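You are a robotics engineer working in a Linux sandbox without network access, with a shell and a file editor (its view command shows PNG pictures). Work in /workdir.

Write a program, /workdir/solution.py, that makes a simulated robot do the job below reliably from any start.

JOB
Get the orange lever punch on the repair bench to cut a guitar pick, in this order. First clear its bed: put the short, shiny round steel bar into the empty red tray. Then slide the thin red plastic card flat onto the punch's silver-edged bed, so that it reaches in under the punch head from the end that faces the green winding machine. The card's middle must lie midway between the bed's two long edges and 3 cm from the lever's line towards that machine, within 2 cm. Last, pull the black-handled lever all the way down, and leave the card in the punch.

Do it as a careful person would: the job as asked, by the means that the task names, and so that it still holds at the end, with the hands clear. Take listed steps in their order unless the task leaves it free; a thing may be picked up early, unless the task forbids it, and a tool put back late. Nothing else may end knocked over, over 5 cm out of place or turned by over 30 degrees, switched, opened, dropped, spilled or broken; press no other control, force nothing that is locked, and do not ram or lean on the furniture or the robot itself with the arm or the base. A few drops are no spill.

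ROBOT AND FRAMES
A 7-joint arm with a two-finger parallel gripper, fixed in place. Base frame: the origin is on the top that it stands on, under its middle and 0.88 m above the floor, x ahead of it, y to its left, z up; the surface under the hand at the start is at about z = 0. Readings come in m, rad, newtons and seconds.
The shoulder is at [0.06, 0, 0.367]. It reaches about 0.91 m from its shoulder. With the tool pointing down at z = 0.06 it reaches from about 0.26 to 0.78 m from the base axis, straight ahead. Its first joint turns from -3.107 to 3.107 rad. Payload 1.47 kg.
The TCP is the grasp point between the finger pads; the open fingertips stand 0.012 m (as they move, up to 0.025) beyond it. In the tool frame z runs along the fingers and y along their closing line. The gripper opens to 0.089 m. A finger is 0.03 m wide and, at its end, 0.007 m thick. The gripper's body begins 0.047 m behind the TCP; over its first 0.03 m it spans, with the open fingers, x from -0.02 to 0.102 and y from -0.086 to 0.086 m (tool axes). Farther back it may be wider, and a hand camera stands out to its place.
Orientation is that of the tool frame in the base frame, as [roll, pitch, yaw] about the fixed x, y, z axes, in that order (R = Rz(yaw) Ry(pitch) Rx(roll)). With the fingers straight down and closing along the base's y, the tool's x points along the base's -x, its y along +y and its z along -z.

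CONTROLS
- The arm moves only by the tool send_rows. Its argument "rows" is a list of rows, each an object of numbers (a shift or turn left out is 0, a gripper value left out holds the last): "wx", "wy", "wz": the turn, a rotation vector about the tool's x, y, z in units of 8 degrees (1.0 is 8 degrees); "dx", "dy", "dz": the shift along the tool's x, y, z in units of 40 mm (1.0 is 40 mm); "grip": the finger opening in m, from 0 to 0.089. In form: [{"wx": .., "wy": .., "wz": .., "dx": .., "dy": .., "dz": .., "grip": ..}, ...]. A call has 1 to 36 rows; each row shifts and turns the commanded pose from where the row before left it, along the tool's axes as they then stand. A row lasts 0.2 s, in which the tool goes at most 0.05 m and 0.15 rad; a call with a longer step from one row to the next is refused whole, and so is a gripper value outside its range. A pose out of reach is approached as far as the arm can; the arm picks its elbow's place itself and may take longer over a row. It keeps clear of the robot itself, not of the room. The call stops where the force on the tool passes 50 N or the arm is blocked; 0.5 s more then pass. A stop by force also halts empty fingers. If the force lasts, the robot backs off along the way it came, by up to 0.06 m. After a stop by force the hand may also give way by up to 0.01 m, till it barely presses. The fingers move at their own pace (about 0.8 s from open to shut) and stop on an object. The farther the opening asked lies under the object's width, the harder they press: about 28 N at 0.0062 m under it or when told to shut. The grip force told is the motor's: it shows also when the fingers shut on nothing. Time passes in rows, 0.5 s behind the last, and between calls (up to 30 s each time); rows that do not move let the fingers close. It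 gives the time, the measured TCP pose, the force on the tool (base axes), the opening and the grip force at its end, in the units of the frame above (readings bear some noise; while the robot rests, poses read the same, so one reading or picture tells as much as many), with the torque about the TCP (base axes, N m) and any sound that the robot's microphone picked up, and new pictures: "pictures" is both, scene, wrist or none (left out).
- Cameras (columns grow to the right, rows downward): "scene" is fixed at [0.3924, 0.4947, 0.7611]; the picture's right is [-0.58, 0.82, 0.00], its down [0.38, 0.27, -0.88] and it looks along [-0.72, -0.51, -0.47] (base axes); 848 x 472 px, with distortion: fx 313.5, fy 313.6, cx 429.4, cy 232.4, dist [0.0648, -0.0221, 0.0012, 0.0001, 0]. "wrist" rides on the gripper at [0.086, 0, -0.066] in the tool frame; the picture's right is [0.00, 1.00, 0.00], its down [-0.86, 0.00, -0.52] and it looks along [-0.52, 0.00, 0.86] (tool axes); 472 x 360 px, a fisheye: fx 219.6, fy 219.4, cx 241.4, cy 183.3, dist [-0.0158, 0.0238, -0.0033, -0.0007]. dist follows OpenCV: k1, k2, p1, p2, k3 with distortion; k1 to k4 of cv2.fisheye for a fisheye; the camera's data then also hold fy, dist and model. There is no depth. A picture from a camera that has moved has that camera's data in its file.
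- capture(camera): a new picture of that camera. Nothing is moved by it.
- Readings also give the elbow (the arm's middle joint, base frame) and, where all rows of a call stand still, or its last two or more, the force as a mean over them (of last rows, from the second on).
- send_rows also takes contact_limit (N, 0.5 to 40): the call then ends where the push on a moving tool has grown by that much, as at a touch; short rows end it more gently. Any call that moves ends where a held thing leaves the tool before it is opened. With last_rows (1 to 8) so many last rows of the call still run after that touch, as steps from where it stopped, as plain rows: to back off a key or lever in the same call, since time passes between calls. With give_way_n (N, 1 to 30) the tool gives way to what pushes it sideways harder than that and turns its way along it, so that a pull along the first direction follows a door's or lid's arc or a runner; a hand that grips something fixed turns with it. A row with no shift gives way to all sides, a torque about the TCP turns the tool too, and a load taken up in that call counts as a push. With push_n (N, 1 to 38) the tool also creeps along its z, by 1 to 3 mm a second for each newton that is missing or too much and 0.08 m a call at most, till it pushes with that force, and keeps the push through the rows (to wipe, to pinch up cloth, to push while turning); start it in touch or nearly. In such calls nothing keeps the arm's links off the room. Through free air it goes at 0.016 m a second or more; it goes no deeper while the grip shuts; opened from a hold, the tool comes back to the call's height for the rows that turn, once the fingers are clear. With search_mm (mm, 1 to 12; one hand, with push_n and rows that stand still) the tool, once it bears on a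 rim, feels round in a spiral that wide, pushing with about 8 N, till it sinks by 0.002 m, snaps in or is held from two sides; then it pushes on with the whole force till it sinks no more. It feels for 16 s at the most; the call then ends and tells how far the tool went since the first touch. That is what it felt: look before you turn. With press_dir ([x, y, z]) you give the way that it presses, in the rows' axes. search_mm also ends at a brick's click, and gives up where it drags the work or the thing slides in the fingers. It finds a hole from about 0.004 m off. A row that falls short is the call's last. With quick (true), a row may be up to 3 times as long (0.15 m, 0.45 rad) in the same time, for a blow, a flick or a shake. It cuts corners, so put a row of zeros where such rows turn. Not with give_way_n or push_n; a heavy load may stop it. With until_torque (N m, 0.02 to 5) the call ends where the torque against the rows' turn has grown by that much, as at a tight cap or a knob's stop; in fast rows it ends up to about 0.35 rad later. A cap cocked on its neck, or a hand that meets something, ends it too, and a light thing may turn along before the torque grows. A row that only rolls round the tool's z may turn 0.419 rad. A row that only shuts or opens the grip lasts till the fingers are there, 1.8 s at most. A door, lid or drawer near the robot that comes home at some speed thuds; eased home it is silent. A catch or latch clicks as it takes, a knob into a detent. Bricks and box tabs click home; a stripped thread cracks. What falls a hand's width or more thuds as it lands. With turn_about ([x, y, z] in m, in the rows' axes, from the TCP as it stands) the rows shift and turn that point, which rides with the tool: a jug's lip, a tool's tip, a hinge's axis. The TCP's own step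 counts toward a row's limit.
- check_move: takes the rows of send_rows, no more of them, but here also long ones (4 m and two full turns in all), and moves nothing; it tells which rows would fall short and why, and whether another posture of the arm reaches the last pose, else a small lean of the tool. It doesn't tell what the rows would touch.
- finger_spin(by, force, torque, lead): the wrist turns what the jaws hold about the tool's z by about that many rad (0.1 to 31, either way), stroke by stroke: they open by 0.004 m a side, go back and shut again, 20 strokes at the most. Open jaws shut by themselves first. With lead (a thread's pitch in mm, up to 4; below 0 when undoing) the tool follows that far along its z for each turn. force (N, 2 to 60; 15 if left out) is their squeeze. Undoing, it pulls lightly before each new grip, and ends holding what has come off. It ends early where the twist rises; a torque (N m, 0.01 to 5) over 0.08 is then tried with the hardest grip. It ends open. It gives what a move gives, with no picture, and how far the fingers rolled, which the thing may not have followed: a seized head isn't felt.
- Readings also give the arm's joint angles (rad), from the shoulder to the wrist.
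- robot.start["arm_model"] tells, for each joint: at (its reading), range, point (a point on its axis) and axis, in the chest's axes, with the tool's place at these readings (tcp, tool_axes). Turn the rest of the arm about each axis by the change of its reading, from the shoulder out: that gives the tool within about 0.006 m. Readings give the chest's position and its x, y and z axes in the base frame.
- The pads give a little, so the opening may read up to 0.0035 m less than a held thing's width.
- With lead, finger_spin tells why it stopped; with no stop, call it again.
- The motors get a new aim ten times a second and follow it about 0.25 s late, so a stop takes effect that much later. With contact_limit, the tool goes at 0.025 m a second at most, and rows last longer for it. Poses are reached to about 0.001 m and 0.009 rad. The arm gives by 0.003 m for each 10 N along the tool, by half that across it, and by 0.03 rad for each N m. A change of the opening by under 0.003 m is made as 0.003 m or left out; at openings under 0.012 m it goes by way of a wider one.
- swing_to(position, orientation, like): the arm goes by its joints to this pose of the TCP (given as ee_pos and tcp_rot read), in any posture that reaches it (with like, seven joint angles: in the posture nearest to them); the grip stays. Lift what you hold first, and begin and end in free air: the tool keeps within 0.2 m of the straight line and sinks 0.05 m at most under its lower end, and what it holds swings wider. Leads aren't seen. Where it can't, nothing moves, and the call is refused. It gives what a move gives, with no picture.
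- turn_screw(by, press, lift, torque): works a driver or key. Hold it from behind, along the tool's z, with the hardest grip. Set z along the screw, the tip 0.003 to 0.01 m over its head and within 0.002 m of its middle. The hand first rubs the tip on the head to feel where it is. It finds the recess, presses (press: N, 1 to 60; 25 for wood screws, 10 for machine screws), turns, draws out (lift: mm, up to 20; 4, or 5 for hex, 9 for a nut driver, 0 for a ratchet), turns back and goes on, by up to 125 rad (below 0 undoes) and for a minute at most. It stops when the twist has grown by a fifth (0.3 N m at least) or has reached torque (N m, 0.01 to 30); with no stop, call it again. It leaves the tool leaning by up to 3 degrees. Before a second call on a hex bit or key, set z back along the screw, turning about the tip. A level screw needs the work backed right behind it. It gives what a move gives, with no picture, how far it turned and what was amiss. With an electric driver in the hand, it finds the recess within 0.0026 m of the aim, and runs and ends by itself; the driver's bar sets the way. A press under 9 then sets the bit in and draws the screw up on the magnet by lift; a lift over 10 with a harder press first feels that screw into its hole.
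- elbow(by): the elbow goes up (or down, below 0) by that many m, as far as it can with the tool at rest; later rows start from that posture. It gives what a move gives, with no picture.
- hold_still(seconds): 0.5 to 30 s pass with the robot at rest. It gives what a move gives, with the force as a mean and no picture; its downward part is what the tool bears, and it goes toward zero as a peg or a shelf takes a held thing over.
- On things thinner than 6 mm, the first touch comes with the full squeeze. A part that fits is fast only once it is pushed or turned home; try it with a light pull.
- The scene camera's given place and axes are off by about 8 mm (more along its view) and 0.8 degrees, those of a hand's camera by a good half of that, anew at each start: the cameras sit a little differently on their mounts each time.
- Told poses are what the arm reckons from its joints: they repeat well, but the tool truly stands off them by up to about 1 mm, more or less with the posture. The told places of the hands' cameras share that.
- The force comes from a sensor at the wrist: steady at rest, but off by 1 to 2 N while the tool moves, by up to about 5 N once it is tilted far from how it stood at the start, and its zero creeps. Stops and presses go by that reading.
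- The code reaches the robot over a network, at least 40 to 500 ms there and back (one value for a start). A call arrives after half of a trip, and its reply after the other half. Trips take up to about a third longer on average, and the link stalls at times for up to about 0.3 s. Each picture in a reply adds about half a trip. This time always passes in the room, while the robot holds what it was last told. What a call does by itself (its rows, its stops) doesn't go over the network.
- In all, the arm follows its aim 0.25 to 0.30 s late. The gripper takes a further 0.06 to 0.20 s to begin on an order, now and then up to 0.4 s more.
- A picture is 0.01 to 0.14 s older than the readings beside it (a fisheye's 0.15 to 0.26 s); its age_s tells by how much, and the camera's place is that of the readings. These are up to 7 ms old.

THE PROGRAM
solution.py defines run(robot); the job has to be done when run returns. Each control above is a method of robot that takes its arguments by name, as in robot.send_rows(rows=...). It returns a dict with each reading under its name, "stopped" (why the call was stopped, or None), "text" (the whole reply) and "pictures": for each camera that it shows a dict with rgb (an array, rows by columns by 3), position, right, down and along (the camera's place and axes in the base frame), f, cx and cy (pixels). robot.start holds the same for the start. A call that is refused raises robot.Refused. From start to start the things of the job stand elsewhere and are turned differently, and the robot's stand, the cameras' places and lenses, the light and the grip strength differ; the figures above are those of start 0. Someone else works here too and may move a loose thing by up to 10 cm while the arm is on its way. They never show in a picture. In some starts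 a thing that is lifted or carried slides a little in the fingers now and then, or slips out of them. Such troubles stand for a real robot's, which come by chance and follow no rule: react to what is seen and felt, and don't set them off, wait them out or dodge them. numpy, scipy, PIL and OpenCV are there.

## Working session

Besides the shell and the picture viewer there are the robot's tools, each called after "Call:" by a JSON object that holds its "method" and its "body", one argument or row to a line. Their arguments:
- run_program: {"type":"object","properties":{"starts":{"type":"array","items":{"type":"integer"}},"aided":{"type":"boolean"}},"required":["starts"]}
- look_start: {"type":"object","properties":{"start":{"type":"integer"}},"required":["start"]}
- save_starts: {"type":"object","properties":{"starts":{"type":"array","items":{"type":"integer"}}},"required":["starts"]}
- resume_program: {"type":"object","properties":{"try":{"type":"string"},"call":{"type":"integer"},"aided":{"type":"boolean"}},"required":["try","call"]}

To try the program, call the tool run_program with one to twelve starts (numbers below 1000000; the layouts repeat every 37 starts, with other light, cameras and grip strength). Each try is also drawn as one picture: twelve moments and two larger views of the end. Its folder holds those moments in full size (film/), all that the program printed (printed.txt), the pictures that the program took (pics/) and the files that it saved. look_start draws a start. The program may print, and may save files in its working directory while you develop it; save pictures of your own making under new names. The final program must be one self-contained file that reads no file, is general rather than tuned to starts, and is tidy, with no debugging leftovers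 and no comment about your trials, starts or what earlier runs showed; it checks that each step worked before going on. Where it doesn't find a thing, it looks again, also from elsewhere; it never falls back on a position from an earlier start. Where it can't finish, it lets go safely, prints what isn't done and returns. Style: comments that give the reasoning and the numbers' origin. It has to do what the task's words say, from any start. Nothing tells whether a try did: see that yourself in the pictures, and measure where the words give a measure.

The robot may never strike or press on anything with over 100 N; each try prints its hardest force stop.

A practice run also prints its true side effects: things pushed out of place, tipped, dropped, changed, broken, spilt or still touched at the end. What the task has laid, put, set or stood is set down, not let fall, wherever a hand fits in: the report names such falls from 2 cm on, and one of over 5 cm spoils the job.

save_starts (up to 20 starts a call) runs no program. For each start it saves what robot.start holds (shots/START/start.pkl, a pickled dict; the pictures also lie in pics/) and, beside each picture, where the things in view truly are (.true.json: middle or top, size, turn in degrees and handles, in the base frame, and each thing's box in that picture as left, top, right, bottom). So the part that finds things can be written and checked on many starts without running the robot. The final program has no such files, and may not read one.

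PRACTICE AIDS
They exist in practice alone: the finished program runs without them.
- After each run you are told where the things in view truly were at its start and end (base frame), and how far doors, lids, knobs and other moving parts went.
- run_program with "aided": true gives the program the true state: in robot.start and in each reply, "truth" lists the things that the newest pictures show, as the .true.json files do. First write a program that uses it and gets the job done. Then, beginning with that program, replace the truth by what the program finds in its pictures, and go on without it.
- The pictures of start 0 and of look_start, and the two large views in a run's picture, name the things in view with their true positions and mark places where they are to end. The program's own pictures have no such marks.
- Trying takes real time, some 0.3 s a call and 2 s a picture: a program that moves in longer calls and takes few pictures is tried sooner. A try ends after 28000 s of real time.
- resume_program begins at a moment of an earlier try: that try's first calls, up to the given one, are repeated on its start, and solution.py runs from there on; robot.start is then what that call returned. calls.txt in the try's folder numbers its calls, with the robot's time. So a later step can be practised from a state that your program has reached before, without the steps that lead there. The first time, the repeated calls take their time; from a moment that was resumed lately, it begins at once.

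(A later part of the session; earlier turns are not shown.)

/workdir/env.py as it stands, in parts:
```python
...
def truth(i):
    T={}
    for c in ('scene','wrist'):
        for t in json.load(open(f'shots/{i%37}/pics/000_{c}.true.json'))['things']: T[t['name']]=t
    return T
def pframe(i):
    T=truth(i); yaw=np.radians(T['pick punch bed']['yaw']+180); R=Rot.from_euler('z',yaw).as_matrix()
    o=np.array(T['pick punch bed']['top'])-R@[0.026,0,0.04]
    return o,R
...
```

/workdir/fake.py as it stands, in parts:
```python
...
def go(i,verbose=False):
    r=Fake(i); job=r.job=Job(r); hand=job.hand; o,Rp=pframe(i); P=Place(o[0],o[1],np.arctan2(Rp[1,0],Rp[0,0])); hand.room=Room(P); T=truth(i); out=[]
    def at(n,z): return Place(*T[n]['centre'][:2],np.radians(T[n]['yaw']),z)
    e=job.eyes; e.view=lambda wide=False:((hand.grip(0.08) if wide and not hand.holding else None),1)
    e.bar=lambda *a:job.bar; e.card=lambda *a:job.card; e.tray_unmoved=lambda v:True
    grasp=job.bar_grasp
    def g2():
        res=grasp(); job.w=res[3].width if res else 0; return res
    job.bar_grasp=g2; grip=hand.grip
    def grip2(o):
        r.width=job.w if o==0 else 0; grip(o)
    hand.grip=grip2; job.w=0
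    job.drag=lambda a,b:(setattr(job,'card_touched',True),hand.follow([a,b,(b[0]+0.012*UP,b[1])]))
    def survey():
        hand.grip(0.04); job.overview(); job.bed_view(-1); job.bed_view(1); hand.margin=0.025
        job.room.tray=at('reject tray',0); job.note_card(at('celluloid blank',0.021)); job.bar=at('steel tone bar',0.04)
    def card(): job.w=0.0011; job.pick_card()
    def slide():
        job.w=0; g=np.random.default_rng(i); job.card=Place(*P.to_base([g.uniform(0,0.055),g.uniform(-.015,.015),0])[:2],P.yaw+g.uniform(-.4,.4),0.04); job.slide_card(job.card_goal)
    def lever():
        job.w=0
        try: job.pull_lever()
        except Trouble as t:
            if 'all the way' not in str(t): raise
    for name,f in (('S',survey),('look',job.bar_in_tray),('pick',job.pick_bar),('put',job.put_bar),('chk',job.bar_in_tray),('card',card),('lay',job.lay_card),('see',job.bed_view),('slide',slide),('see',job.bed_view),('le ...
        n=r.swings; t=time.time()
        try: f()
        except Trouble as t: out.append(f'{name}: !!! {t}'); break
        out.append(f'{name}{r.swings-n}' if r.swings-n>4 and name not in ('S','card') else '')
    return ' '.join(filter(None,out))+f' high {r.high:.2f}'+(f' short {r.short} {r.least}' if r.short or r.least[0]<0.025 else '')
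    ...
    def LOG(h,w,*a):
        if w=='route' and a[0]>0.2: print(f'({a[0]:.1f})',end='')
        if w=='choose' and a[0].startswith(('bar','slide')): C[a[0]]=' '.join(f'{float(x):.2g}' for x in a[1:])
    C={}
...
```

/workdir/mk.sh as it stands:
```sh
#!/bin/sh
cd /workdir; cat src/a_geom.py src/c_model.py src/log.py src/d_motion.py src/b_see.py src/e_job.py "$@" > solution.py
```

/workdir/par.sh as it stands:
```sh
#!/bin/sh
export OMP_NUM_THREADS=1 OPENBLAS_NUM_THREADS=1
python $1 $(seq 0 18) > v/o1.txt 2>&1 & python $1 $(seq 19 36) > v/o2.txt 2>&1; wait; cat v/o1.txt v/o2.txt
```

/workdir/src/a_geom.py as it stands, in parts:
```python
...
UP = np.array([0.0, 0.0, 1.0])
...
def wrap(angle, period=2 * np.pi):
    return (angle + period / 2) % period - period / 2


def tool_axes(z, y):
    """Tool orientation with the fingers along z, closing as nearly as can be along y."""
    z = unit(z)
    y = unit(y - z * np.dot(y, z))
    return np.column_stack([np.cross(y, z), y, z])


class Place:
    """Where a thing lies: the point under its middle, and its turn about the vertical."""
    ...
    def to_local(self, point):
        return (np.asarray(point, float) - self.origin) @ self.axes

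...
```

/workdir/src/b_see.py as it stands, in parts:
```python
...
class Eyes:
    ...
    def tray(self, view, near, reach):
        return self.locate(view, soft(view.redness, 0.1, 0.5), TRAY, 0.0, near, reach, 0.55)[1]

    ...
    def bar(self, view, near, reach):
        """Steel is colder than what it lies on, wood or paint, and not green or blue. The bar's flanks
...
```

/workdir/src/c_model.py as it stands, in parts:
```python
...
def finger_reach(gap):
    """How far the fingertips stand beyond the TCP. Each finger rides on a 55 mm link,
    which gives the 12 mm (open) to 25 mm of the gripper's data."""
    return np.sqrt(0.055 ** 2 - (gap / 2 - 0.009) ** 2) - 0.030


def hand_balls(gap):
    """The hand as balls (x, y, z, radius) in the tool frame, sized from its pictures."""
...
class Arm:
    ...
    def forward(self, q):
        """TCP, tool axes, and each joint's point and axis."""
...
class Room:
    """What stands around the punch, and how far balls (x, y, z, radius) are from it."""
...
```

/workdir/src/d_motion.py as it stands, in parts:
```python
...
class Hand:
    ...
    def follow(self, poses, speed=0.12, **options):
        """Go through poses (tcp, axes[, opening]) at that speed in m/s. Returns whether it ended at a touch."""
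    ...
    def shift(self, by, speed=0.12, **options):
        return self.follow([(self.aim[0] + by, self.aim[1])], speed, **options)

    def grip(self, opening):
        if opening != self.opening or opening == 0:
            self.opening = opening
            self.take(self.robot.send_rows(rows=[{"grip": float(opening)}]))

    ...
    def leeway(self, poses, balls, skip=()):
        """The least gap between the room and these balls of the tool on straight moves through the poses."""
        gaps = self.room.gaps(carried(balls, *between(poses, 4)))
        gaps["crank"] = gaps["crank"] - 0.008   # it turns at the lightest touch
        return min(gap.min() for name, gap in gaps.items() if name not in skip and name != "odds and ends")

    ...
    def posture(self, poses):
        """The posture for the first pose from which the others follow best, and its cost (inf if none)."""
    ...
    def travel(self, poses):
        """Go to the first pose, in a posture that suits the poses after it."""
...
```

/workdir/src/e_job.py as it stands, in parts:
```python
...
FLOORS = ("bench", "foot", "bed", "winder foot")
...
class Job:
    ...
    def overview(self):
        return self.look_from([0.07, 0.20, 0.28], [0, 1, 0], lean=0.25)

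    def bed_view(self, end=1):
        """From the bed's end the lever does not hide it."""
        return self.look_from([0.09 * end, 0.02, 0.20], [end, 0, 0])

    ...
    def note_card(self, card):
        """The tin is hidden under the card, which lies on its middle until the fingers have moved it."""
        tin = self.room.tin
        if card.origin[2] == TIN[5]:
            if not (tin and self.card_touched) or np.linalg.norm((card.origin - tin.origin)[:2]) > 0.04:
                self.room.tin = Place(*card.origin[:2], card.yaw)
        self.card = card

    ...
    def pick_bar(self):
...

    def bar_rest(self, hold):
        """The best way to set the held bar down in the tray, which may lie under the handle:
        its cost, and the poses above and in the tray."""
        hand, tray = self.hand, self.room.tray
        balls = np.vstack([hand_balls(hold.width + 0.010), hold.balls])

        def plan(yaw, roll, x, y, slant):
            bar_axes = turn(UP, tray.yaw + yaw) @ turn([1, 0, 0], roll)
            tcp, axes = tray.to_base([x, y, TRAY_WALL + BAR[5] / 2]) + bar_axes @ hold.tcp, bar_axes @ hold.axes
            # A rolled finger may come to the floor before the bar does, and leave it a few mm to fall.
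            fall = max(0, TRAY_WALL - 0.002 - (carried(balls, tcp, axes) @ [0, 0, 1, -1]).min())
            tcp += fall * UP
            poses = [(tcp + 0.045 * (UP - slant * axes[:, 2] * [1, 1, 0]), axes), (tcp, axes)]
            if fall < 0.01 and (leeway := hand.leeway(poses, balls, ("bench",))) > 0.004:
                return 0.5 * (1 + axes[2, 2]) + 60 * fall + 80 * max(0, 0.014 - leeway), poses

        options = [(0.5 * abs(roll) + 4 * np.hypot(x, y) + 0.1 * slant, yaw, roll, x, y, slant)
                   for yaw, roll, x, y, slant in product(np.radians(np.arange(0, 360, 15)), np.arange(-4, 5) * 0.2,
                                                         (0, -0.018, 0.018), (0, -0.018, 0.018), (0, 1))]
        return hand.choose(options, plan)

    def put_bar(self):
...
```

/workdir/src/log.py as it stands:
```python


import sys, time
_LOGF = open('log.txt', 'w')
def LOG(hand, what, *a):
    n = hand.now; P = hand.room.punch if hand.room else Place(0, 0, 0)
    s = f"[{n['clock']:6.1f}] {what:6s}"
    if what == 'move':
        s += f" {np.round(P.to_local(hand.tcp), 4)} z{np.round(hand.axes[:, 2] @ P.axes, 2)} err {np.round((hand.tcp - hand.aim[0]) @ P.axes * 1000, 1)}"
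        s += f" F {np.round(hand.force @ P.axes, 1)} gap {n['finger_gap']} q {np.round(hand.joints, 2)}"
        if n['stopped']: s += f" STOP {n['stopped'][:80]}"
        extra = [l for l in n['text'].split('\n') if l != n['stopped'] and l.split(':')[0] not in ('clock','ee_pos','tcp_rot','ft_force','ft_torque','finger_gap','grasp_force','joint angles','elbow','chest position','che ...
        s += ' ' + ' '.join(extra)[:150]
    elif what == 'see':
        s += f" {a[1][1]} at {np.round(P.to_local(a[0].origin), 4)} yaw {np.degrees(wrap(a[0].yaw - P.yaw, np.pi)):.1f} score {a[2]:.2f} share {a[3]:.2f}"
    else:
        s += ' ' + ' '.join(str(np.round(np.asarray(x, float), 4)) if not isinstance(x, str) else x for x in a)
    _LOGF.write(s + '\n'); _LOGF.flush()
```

Call:
{"method": "run_program", "body": {
  "starts": [38,4,39,40],
  "aided": true
}}

```text
start 38: the program ran to its end; ended at 82 s after 33 calls; force stops 0; side effects: card is still touched; picture: runs/017_start38/film.png
truly, at the start (base frame, m): steel tone bar middle [0.286, -0.461, 0.052], turned 80.0 degrees; reject tray middle [0.214, -0.199, 0.015], turned -180.0 degrees; celluloid blank middle [0.1, -0.2, 0.022], turned -90.0 degrees; pick punch bed top [0.266, -0.44, 0.04], turned 180.0 degrees; pick punch lever middle [0.24, -0.385, 0.155], turned to -0.0 degrees (shut 0.0, open 27.0); pickup winder crank middle [0.478, -0.43, 0.122], turned to 0.0 degrees (shut 0.0, open 360.0)
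truly, at the end (base frame, m): steel tone bar middle [0.286, -0.461, 0.052], turned 80.0 degrees; reject tray middle [0.214, -0.199, 0.015], turned -180.0 degrees; celluloid blank middle [0.101, -0.219, 0.1], turned -90.0 degrees; pick punch bed top [0.266, -0.44, 0.04], turned 180.0 degrees; pick punch lever middle [0.24, -0.385, 0.155], turned to -0.0 degrees (shut 0.0, open 27.0); guitar polish tin middle [0.1, -0.201, 0.011], turned -90.0 degrees; sponge middle [0.44, -0.22, 0.016]; turntable start button middle [-0.252, -0.217, -0.042], slid to -0.0 (shut 0.0, open 0.003); pickup winder crank middle [0.478, -0.43, 0.122], turned to 0.0 degrees (shut 0.0, open 360.0); felt dauber middle [0.39, 0.045, 0.029], turned -90.0 degrees
truly, parts that move: pick punch lever turns from 0 (shut) to 27 (open) degrees: -0 at the start, -0 to -0 on the way, -0 at the end; pickup winder crank turns from 0 (shut) to 360 (open) degrees: 0 at the start, 0 to 0 on the way, 0 at the end; pickup bobbin turns from 0 (shut) to 360 (open) degrees: -0 at the start, -0 to -0 on the way, -0 at the end; pickup winder zero button slides from 0 (shut) to 3 (open) mm: -0 at the start, -0 to -0 on the way, -0 at the end; turntable start button slides from 0 (shut) to 3 (open) mm: -0 at the start, -0 to -0 on the way, -0 at the end
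start 52.9 0.0013 [([-2, 0, 46], -90.0, 42)] 
0.4m 57.0 0.0013 [([-2, 0, 53], -90.0, 42)] 
0.8m 61.1 0.0013 [([-2, 0, 53], -90.0, 42)] 
1.2m 65.9 0.0013 [([-1, 0, 53], -90.0, 42)] 
1.5m 69.8 0.0013 [([-1, 0, 52], -90.0, 42)] 
1.9m 73.8 0.0013 [([-1, 1, 56], -90.0, 42)] 
2.3m 77.7 0.0013 [([-2, 0, 56], -90.0, 42)] 
2.7m 81.6 0.0013 [([-1, 1, 55], -90.0, 42)]

start 4: the program ran to its end; ended at 84 s after 34 calls; force stops 0; side effects: card is still touched; picture: runs/017_start4/film.png
truly, at the start (base frame, m): steel tone bar middle [0.273, -0.436, 0.05], turned -14.0 degrees; reject tray middle [0.424, -0.078, 0.015], turned 82.0 degrees; celluloid blank middle [0.1, -0.2, 0.022], turned -90.0 degrees; pick punch bed top [0.266, -0.44, 0.04], turned 180.0 degrees; pick punch lever middle [0.24, -0.385, 0.155], turned to -0.0 degrees (shut 0.0, open 27.0); pickup winder crank middle [0.478, -0.43, 0.122], turned to 0.0 degrees (shut 0.0, open 360.0)
truly, at the end (base frame, m): steel tone bar middle [0.273, -0.436, 0.05], turned -14.0 degrees; reject tray middle [0.424, -0.078, 0.015], turned 82.0 degrees; celluloid blank middle [0.101, -0.212, 0.096], turned -91.0 degrees; pick punch bed top [0.266, -0.44, 0.04], turned 180.0 degrees; pick punch lever middle [0.24, -0.385, 0.155], turned to -0.0 degrees (shut 0.0, open 27.0); guitar polish tin middle [0.1, -0.201, 0.011], turned -90.0 degrees; sponge middle [0.44, -0.22, 0.016]; pickup winder crank middle [0.478, -0.43, 0.122], turned to 0.0 degrees (shut 0.0, open 360.0); felt dauber middle [0.39, 0.045, 0.029], turned -90.0 degrees
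truly, parts that move: pick punch lever turns from 0 (shut) to 27 (open) degrees: -0 at the start, -0 to -0 on the way, -0 at the end; pickup winder crank turns from 0 (shut) to 360 (open) degrees: 0 at the start, 0 to 0 on the way, 0 at the end; pickup bobbin turns from 0 (shut) to 360 (open) degrees: -0 at the start, -0 to -0 on the way, -0 at the end; pickup winder zero button slides from 0 (shut) to 3 (open) mm: -0 at the start, -0 to -0 on the way, -0 at the end; turntable start button slides from 0 (shut) to 3 (open) mm: -0 at the start, -0 to -0 on the way, -0 at the end
start 54.5 0.0012 [([1, 0, 48], -91.0, 42)] 
0.4m 58.7 0.0012 [([1, 0, 48], -90.0, 42)] 
0.8m 62.8 0.0012 [([1, 0, 53], -91.0, 42)] 
1.2m 67.0 0.0012 [([1, 0, 55], -91.0, 42)] 
1.5m 71.1 0.0012 [([1, 0, 55], -91.0, 42)] 
1.9m 75.2 0.0012 [([1, 1, 55], -91.0, 42)] 
2.3m 79.3 0.0012 [([1, -1, 55], -91.0, 42)] 
2.7m 83.5 0.0012 [([0, 0, 60], -91.0, 42)]

start 39: the program ran to its end; ended at 78 s after 35 calls; force stops 0; side effects: card is still touched; picture: runs/017_start39/film.png
truly, at the start (base frame, m): steel tone bar middle [0.228, -0.435, 0.052], turned 86.0 degrees; reject tray middle [0.263, -0.254, 0.015], turned -7.0 degrees; celluloid blank middle [0.05, -0.2, 0.022], turned -90.0 degrees; pick punch bed top [0.216, -0.44, 0.04], turned 180.0 degrees; pick punch lever middle [0.19, -0.385, 0.155], turned to -0.0 degrees (shut 0.0, open 27.0); pickup winder crank middle [0.428, -0.43, 0.122], turned to 0.0 degrees (shut 0.0, open 360.0); pickup bobbin middle [0.568, -0.42, 0.1], turned to -0.0 degrees (shut 0.0, open 360.0)
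truly, at the end (base frame, m): steel tone bar middle [0.228, -0.435, 0.052], turned 86.0 degrees; reject tray middle [0.263, -0.254, 0.015], turned -7.0 degrees; celluloid blank middle [0.051, -0.216, 0.097], turned -90.0 degrees; pick punch lever middle [0.19, -0.385, 0.155], turned to -0.0 degrees (shut 0.0, open 27.0); guitar polish tin middle [0.05, -0.201, 0.011], turned -90.0 degrees; sponge middle [0.39, -0.22, 0.016]; turntable start button middle [-0.302, -0.217, -0.042], slid to -0.0 (shut 0.0, open 0.003); pickup winder crank middle [0.428, -0.43, 0.122], turned to 0.0 degrees (shut 0.0, open 360.0); felt dauber middle [0.34, 0.045, 0.029], turned -90.0 degrees
truly, parts that move: pick punch lever turns from 0 (shut) to 27 (open) degrees: -0 at the start, -0 to -0 on the way, -0 at the end; pickup winder crank turns from 0 (shut) to 360 (open) degrees: 0 at the start, 0 to 0 on the way, 0 at the end; pickup bobbin turns from 0 (shut) to 360 (open) degrees: -0 at the start, -0 to -0 on the way, -0 at the end; pickup winder zero button slides from 0 (shut) to 3 (open) mm: -0 at the start, -0 to -0 on the way, -0 at the end; turntable start button slides from 0 (shut) to 3 (open) mm: -0 at the start, -0 to -0 on the way, -0 at the end
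start 50.8 0.0013 [([0, 0, 45], -90.0, 42)] 
0.4m 54.7 0.0013 [([0, 0, 45], -90.0, 42)] 
0.8m 58.7 0.0013 [([0, 0, 48], -90.0, 42)] 
1.2m 62.6 0.0013 [([0, 0, 49], -90.0, 42)] 
1.5m 66.5 0.0013 [([0, 0, 49], -90.0, 42)] 
1.9m 70.4 0.0013 [([0, -1, 49], -90.0, 42)] 
2.3m 74.3 0.0013 [([0, 0, 59], -90.0, 42)] 
2.7m 78.2 0.0013 [([0, 0, 59], -90.0, 42)]

start 40: the program ran to its end; ended at 79 s after 35 calls; force stops 0; side effects: card is still touched; picture: runs/017_start40/film.png
truly, at the start (base frame, m): steel tone bar middle [0.513, -0.125, 0.052], turned -5.0 degrees; reject tray middle [0.339, 0.11, 0.015], turned -19.0 degrees; celluloid blank middle [0.212, -0.071, 0.022], turned -45.0 degrees; pick punch bed top [0.499, -0.123, 0.04], turned -135.0 degrees; pick punch lever middle [0.442, -0.103, 0.155], turned to -0.0 degrees (shut 0.0, open 27.0)
truly, at the end (base frame, m): steel tone bar middle [0.513, -0.125, 0.052], turned -5.0 degrees; reject tray middle [0.339, 0.11, 0.015], turned -19.0 degrees; celluloid blank middle [0.23, -0.088, 0.106], turned -45.0 degrees; pick punch bed top [0.499, -0.123, 0.04], turned -135.0 degrees; pick punch lever middle [0.442, -0.103, 0.155], turned to -0.0 degrees (shut 0.0, open 27.0); guitar polish tin middle [0.213, -0.071, 0.011], turned -45.0 degrees; sponge middle [0.467, 0.156, 0.016]; turntable start button middle [-0.025, -0.332, -0.042], slid to -0.0 (shut 0.0, open 0.003); pickup winder crank middle [0.642, 0.034, 0.122], turned to 0.0 degrees (shut 0.0, open 360.0); felt dauber middle [0.244, 0.308, 0.029], turned -45.0 degrees
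truly, parts that move: pick punch lever turns from 0 (shut) to 27 (open) degrees: -0 at the start, -0 to -0 on the way, -0 at the end; pickup winder crank turns from 0 (shut) to 360 (open) degrees: 0 at the start, 0 to 0 on the way, 0 at the end; pickup bobbin turns from 0 (shut) to 360 (open) degrees: -0 at the start, -0 to -0 on the way, -0 at the end; pickup winder zero button slides from 0 (shut) to 3 (open) mm: -0 at the start, -0 to -0 on the way, -0 at the end; turntable start button slides from 0 (shut) to 3 (open) mm: -0 at the start, -0 to -0 on the way, -0 at the end
start 49.7 0.0013 [([-3, 0, 45], -45.0, 42)] 
0.4m 53.8 0.0013 [([-2, 0, 45], -45.0, 42)] 
0.8m 58.1 0.0013 [([-2, 0, 45], -45.0, 42)] 
1.2m 62.2 0.0013 [([-2, 0, 45], -45.0, 42)] 
1.5m 66.3 0.0013 [([-2, 0, 45], -45.0, 42)] 
1.9m 70.4 0.0013 [([-2, 0, 44], -45.0, 42)] 
2.3m 74.6 0.0013 [([-2, 0, 45], -45.0, 42)] 
2.7m 78.8 0.0013 [([-2, 0, 45], -45.0, 42)]
```

```bash
cd /workdir && ./mk.sh && cat > f4.py <<'EOF'
src=open('fake.py').read().split("def go(")[0]; exec(src)
class F2(Fake):
    track=None
    def swing_to(s,position,orientation,like):
        if s.track is not None: s.track+=list(s.arm.forward(np.linspace(s.q,like,8))[0])
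        return super().swing_to(position,orientation,like)
def go(i):
    r=F2(i); job=r.job=Job(r); hand=job.hand; o,Rp=pframe(i); P=Place(o[0],o[1],np.arctan2(Rp[1,0],Rp[0,0])); hand.room=Room(P); T=truth(i)
    def at(n,z): return Place(*T[n]['centre'][:2],np.radians(T[n]['yaw']),z)
    e=job.eyes; e.view=lambda wide=False:((hand.grip(0.08) if wide and not hand.holding else None),1)
    e.bar=lambda *a:job.bar; e.card=lambda *a:job.card; e.tray_unmoved=lambda v:True
    grasp=job.bar_grasp
    def g2():
        res=grasp(); job.w=res[3].width if res else 0; return res
    job.bar_grasp=g2; grip=hand.grip
    def grip2(o):
        r.width=job.w if o==0 else 0; grip(o)
    hand.grip=grip2; job.w=0
    hand.grip(0.04); job.overview(); job.bed_view(1); hand.margin=0.025
    job.room.tray=at('reject tray',0); job.note_card(at('celluloid blank',0.021)); job.bar=at('steel tone bar',0.04)
    b=P.to_local(job.bar.origin); t=P.to_local(job.room.tray.origin); s=f"{i:2d} base{P.to_local([0,0,0])[0]:.2f} bar({b[0]:.3f},{b[1]:.3f},{np.degrees(wrap(job.bar.yaw-P.yaw,np.pi)):.0f}) tray({t[0]:.2f},{t[1]:.2f},{np.degrees(wrap(job.room.tray.yaw-P.yaw,np.pi)):.0f})"
    job.pick_bar(); r.track=[]; job.put_bar(); tr=np.array(r.track)
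    return s+f" len {np.linalg.norm(np.diff(tr,axis=0),axis=1).sum():.2f} direct {np.linalg.norm(tr[-1]-tr[0]):.2f} high {tr[:,2].max():.2f}"
def LOG(h,w,*a):
    if w=='choose' and a[0].startswith('bar'): C[a[0]]=' '.join(f'{float(x):.2g}' for x in a[1:])
C={}
for i in map(int,sys.argv[1:]): print(go(i),'|',C['bar_gras'],'|',C['bar_rest'],flush=True)
EOF
./par.sh f4.py
```

```text
 0 base-0.24 bar(0.033,0.015,53) tray(-0.01,0.25,-81) len 0.38 direct 0.23 high 0.15 | 1.1 0 -0.52 0.01 0 0.38 -1 | 0.81 1.3 0 0 0 0
 1 base-0.24 bar(0.046,-0.021,80) tray(-0.03,0.24,0) len 0.63 direct 0.28 high 0.19 | 1.1 1 0.21 0 0 0.21 -1 | 2.4 0 0 0 0 1
 2 base-0.19 bar(0.038,0.005,86) tray(0.07,0.19,-7) len 0.39 direct 0.18 high 0.15 | 1.1 1 0.21 0 0 0.21 -1 | 1.6 3.1 0 0 0 0
 3 base-0.24 bar(0.034,-0.011,-50) tray(0.08,0.28,-64) len 0.40 direct 0.29 high 0.19 | 1.4 0 0.79 0.02 0 0.21 -1 | 0.31 0 0 0 0 0
 4 base-0.24 bar(0.033,0.004,-14) tray(0.18,0.36,82) len 0.44 direct 0.40 high 0.14 | 0.76 0 0.26 0.02 0 0 -1 | 0.17 0 0 0 0 0
 5 base-0.14 bar(0.032,-0.006,-14) tray(0.06,0.28,-16) len 0.43 direct 0.31 high 0.14 | 0.75 0 0.26 0.02 0 0 -1 | 2.6 4.7 0 -0.018 0 0
 6 base-0.19 bar(0.038,-0.018,-60) tray(0.07,0.22,84) len 0.31 direct 0.24 high 0.12 | 2.3 1 -0.21 0 0 0.56 1 | 0.83 0 -0.2 0 0 0
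 7 base-0.24 bar(0.058,0.001,87) tray(0.03,0.28,-9) len 0.48 direct 0.29 high 0.15 | 0.64 1 0 0 0 0 1 | 1.8 2.9 0.2 0 0 0
 8 base-0.24 bar(0.045,0.000,-90) tray(0.01,0.18,87) len 0.22 direct 0.19 high 0.14 | 0.77 1 0 0 0 -0.21 1 | 1.2 3.1 -0.4 0 0 0
 9 base-0.24 bar(0.036,-0.015,65) tray(0.20,0.37,-2) len 0.44 direct 0.40 high 0.16 | 1.3 0 -0.79 0.02 0 0.21 -1 | 0.21 3.1 0 0 0 0
10 base-0.24 bar(0.045,0.000,-90) tray(0.06,0.19,-80) len 0.22 direct 0.19 high 0.13 | 0.77 1 0 0 0 -0.21 1 | 0.68 3.1 -0.2 0 0 0
11 base-0.24 bar(0.034,0.012,-36) tray(0.02,0.16,5) len 0.26 direct 0.18 high 0.15 | 0.85 0 0.79 -0.02 0 0 1 | 2 4.5 -0.4 0 0 1
12 base-0.14 bar(0.045,0.000,-90) tray(0.15,0.35,3) len 0.46 direct 0.36 high 0.15 | 0.78 1 0 0 0 -0.21 1 | 1.1 0.26 -0.2 0 0 0
13 base-0.24 bar(0.039,0.007,50) tray(0.03,0.25,22) len 0.34 direct 0.25 high 0.15 | 0.75 0 -0.79 0 0 0.21 -1 | 0.37 2.4 0 -0.018 0 0
14 base-0.24 bar(0.045,0.000,-90) tray(0.02,0.20,37) len 0.28 direct 0.18 high 0.15 | 0.77 1 0 0 0 -0.21 1 | 2 3.1 -0.4 0 0 1
15 base-0.24 bar(0.046,-0.000,-90) tray(0.04,0.25,63) len 0.30 direct 0.24 high 0.13 | 0.7 1 0 0 0 -0.21 1 | 0.88 0 0 0 0.018 0
16 base-0.24 bar(0.045,0.000,-90) tray(0.08,0.25,10) len 0.32 direct 0.27 high 0.15 | 0.77 1 0 0 0 -0.21 1 | 0.72 0 0 0 -0.018 0
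17 base-0.19 bar(0.045,0.000,-90) tray(0.05,0.26,88) len 0.31 direct 0.26 high 0.15 | 0.77 1 0 0 0 -0.21 1 | 0.72 0 -0.2 0 0 0
18 base-0.24 bar(0.045,0.000,-90) tray(-0.03,0.21,-90) len 0.34 direct 0.22 high 0.20 | 0.77 1 0 0 0 -0.21 1 | 1.8 0 -0.6 0 0 1
19 base-0.24 bar(0.039,-0.018,-57) tray(0.06,0.19,50) len 0.35 direct 0.24 high 0.18 | 1.9 0 0.79 -0.02 0.12 -0.21 1 | 0.49 3.1 -0.2 0 0 0
20 base-0.24 bar(0.042,-0.017,63) tray(0.02,0.28,-9) len 0.35 direct 0.29 high 0.13 | 1.1 0 -0.79 0.01 0 0.21 -1 | 1.1 3.1 0 0 0 0
21 base-0.19 bar(0.033,-0.020,-54) tray(0.01,0.27,87) len 0.41 direct 0.31 high 0.19 | 2.3 0 0.79 -0.02 0.12 -0.38 1 | 1.2 4.7 -0.2 0 0 0
22 base-0.24 bar(0.044,-0.021,-14) tray(0.09,0.35,-89) len 0.46 direct 0.38 high 0.19 | 0.38 0 0.26 0.01 0 0 -1 | 1.5 2.9 0 0 0 0
23 base-0.24 bar(0.047,0.013,-82) tray(-0.02,0.24,17) len 0.56 direct 0.25 high 0.15 | 0.63 1 0 0 0 0.21 -1 | 2.3 2.9 0 0 0 1
24 base-0.24 bar(0.045,0.000,-90) tray(0.02,0.18,-20) len 0.30 direct 0.21 high 0.15 | 0.77 1 0 0 0 -0.21 1 | 1.7 3.1 -0.4 0 0 1
25 base-0.24 bar(0.050,-0.021,65) tray(0.21,0.35,-7) len 0.45 direct 0.40 high 0.12 | 0.84 0 -0.79 0 0 0.21 -1 | 0.18 0.79 0 0 0 0
26 base-0.24 bar(0.045,0.000,-90) tray(0.03,0.22,-49) len 0.27 direct 0.23 high 0.14 | 0.77 1 0 0 0 -0.21 1 | 1.1 3.1 -0.2 0 0 1
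27 base-0.24 bar(0.045,0.000,-90) tray(0.01,0.22,-8) len 0.50 direct 0.25 high 0.15 | 0.77 1 0 0 0 -0.21 1 | 2.1 3.1 0 0 -0.018 1
28 base-0.24 bar(0.045,0.000,-90) tray(-0.01,0.19,61) len 0.23 direct 0.17 high 0.14 | 0.77 1 0 0 0 -0.21 1 | 1.6 0 -0.6 0 0 1
29 base-0.14 bar(0.036,0.007,66) tray(0.12,0.37,-29) len 0.39 direct 0.35 high 0.12 | 1.2 0 -0.79 0.01 0 0.21 -1 | 2.1 0 0 0 0 0
30 base-0.24 bar(0.039,-0.022,17) tray(0.09,0.31,0) len 0.45 direct 0.33 high 0.19 | 0.51 0 -0.26 0.01 0 0 -1 | 1.1 0 0 0 0 0
31 base-0.24 bar(0.045,0.000,-90) tray(-0.00,0.19,-34) len 0.26 direct 0.22 high 0.10 | 0.77 1 0 0 0 -0.21 1 | 1.5 3.1 -0.4 0 0 1
32 base-0.24 bar(0.045,0.000,-90) tray(0.24,0.36,-85) len 0.46 direct 0.40 high 0.15 | 0.77 1 0 0 0 -0.21 1 | 0.51 3.1 0 0 0 0
33 base-0.24 bar(0.047,-0.019,-52) tray(0.04,0.34,87) len 0.70 direct 0.36 high 0.33 | 0.95 0 0.79 0.01 0 0.21 -1 | 1.4 1.3 0 0 0 0
34 base-0.24 bar(0.045,-0.001,-90) tray(-0.00,0.21,32) len 0.48 direct 0.24 high 0.20 | 0.77 1 0 0 0 -0.21 1 | 3.4 6 -0.2 0 0 1
35 base-0.14 bar(0.047,0.008,3) tray(0.00,0.20,72) len 0.29 direct 0.22 high 0.14 | 0.12 0 0 0 0 0 1 | 3.4 4.2 0.4 0 0 1
36 base-0.24 bar(0.044,0.015,62) tray(0.06,0.19,-11) len 0.22 direct 0.17 high 0.14 | 0.73 0 -0.79 0 0 -0.21 1 | 0.69 2.4 0.2 0 0 0
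```

```bash
cd /workdir && cat > src/t6.py <<'EOF'

def run(robot):
    import pickle
    st0 = pickle.load(open('/workdir/shots/10/start.pkl', 'rb')) if False else None
    job = Job(robot); hand = job.hand
    P = Place(0.24, -0.44, 0); hand.room = Room(P); hand.margin = 0.025
    def truth():
        r = robot.capture(camera="wrist")
        t = [x for x in r.get("truth", []) if "bar" in x["name"]][0]
        print("bar", np.round(P.to_local(t["centre"]), 4), t["yaw"], t.get("tilt"))
        return Place(*t["centre"][:2], np.radians(t["yaw"]), 0.04), t["centre"][2]
    hand.grip(0)
    for push in (4, 4):
        bar, zc = truth()
        pitch = np.radians(45)
        z = -UP * np.cos(pitch) - np.array([1, 0, 0]) * np.sin(pitch)
        def pose(p):
            axes = tool_axes(z, [0, SIDE, 0]); down = axes[:, 0] * -np.sign(axes[2, 0])
            return p - finger_reach(0) * z - 0.015 * down, axes
        p = bar.origin * [1, 1, 0] + [-0.005, -0.004, zc + 0.009]
        best = None
        for SIDE in (1, -1):
            poses = [pose(p + [0.02, 0, 0.02]), pose(p + [0, 0, 0.008]), pose(p), pose(p + [0.03, 0, 0])]
            lw = hand.leeway(poses, hand_balls(0), FLOORS); print(SIDE, lw, hand.posture(poses)[1])
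            if best is None or lw > best[0]: best = lw, poses
        poses = best[1]
        hand.travel(poses); hand.follow(poses[1:2], 0.05)
        f0 = hand.force
        print(hand.shift(-0.02 * UP, 0.015, contact_limit=2), P.to_local(hand.tcp), poses[2][0][2])
        for k in range(3):
            hand.follow([hand.aim, (hand.aim[0] + [0.01, 0, 0], hand.aim[1])], 0.015, push_n=max(1, push + f0[2]), press_dir=(hand.axes.T @ -UP).tolist())
            print(np.round(P.to_local(hand.tcp), 4), hand.force - f0); truth()
        hand.shift(0.02 * UP)
EOF
./mk.sh src/t6.py
```

```text
(no output)
```

Call:
{"method": "resume_program", "body": {
  "try": "013_start47",
  "call": 23,
  "aided": true
}}

```text
start 47: the program ran to its end; ended at 78 s after 24 calls; force stops 0; side effects: none; picture: runs/018_start47/film.png
truly, at the start (base frame, m): steel tone bar middle [0.285, -0.44, 0.053], turned -90.0 degrees; reject tray middle [0.299, -0.252, 0.015], turned 100.0 degrees; celluloid blank middle [0.1, -0.2, 0.022], turned -90.0 degrees; pick punch bed top [0.266, -0.44, 0.04], turned 180.0 degrees; pick punch lever middle [0.24, -0.385, 0.155], turned to -0.0 degrees (shut 0.0, open 27.0); vinyl record middle [-0.24, -0.44, 0.394], turned -90.0 degrees; empty record sleeve middle [-0.24, -0.44, 0.392], turned -90.0 degrees
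truly, at the end (base frame, m): steel tone bar middle [0.331, -0.433, 0.011], turned -89.0 degrees; reject tray middle [0.299, -0.252, 0.015], turned 100.0 degrees; celluloid blank middle [0.1, -0.2, 0.022], turned -90.0 degrees; pick punch bed top [0.266, -0.44, 0.04], turned 180.0 degrees; pick punch lever middle [0.24, -0.385, 0.155], turned to -0.0 degrees (shut 0.0, open 27.0); pickup winder crank middle [0.478, -0.43, 0.122], turned to 0.0 degrees (shut 0.0, open 360.0); pickup winder zero button middle [0.55, -0.387, 0.058], slid to -0.0 (shut 0.0, open 0.003); sponge middle [0.44, -0.22, 0.016]; pickup bobbin middle [0.618, -0.42, 0.1], turned to -0.0 degrees (shut 0.0, open 360.0); guitar polish tin middle [0.1, -0.2, 0.011], turned -90.0 degrees; guitar tuner middle [0.7, -0.25, 0.019], turned 180.0 degrees
truly, parts that move: pick punch lever turns from 0 (shut) to 27 (open) degrees: -0 at the start, -0 to -0 on the way, -0 at the end; pickup winder crank turns from 0 (shut) to 360 (open) degrees: 0 at the start, 0 to 0 on the way, 0 at the end; pickup winder zero button slides from 0 (shut) to 3 (open) mm: -0 at the start, -0 to -0 on the way, -0 at the end; pickup bobbin turns from 0 (shut) to 360 (open) degrees: -0 at the start, -0 to -0 on the way, -0 at the end
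bar [ 0.014 -0.005  0.052] -87.0 3
1 0.0007684498251218641 0.5898941707430881
-1 0.0007684498251218641 0.18195426915010995
True [ 0.0157 -0.009   0.0898] 0.08876005046870354
[ 0.0254 -0.0094  0.0897] [-1.5  0.   2.6]
bar [ 0.024 -0.006  0.052] -87.0 3
[ 0.0355 -0.0095  0.0898] [-1.7  1.   5.9]
bar [ 0.035 -0.006  0.052] -87.0 3
[ 0.0461 -0.0094  0.0897] [-1.3 -0.1  3. ]
bar [ 0.045 -0.006  0.052] -87.0 3
bar [ 0.045 -0.006  0.052] -87.0 3
1 -0.011734184554648877 0.09903301709501287
-1 -0.01892657271007399 0.5066149225481142
True [ 0.0469 -0.01    0.0898] 0.08876005046870354
[ 0.0555 -0.0111  0.0896] [-1.3 -0.4  5.2]
bar [ 0.054 -0.007  0.052] -87.0 3
[ 0.0658 -0.0112  0.0906] [-1.6 -0.7  5.5]
bar [ 0.065 -0.006  0.053] -87.0 0
[ 0.0773 -0.0104  0.0908] [-0.7  0.5  4.2]
bar [ 0.075 -0.005  0.053] -87.0 3
```

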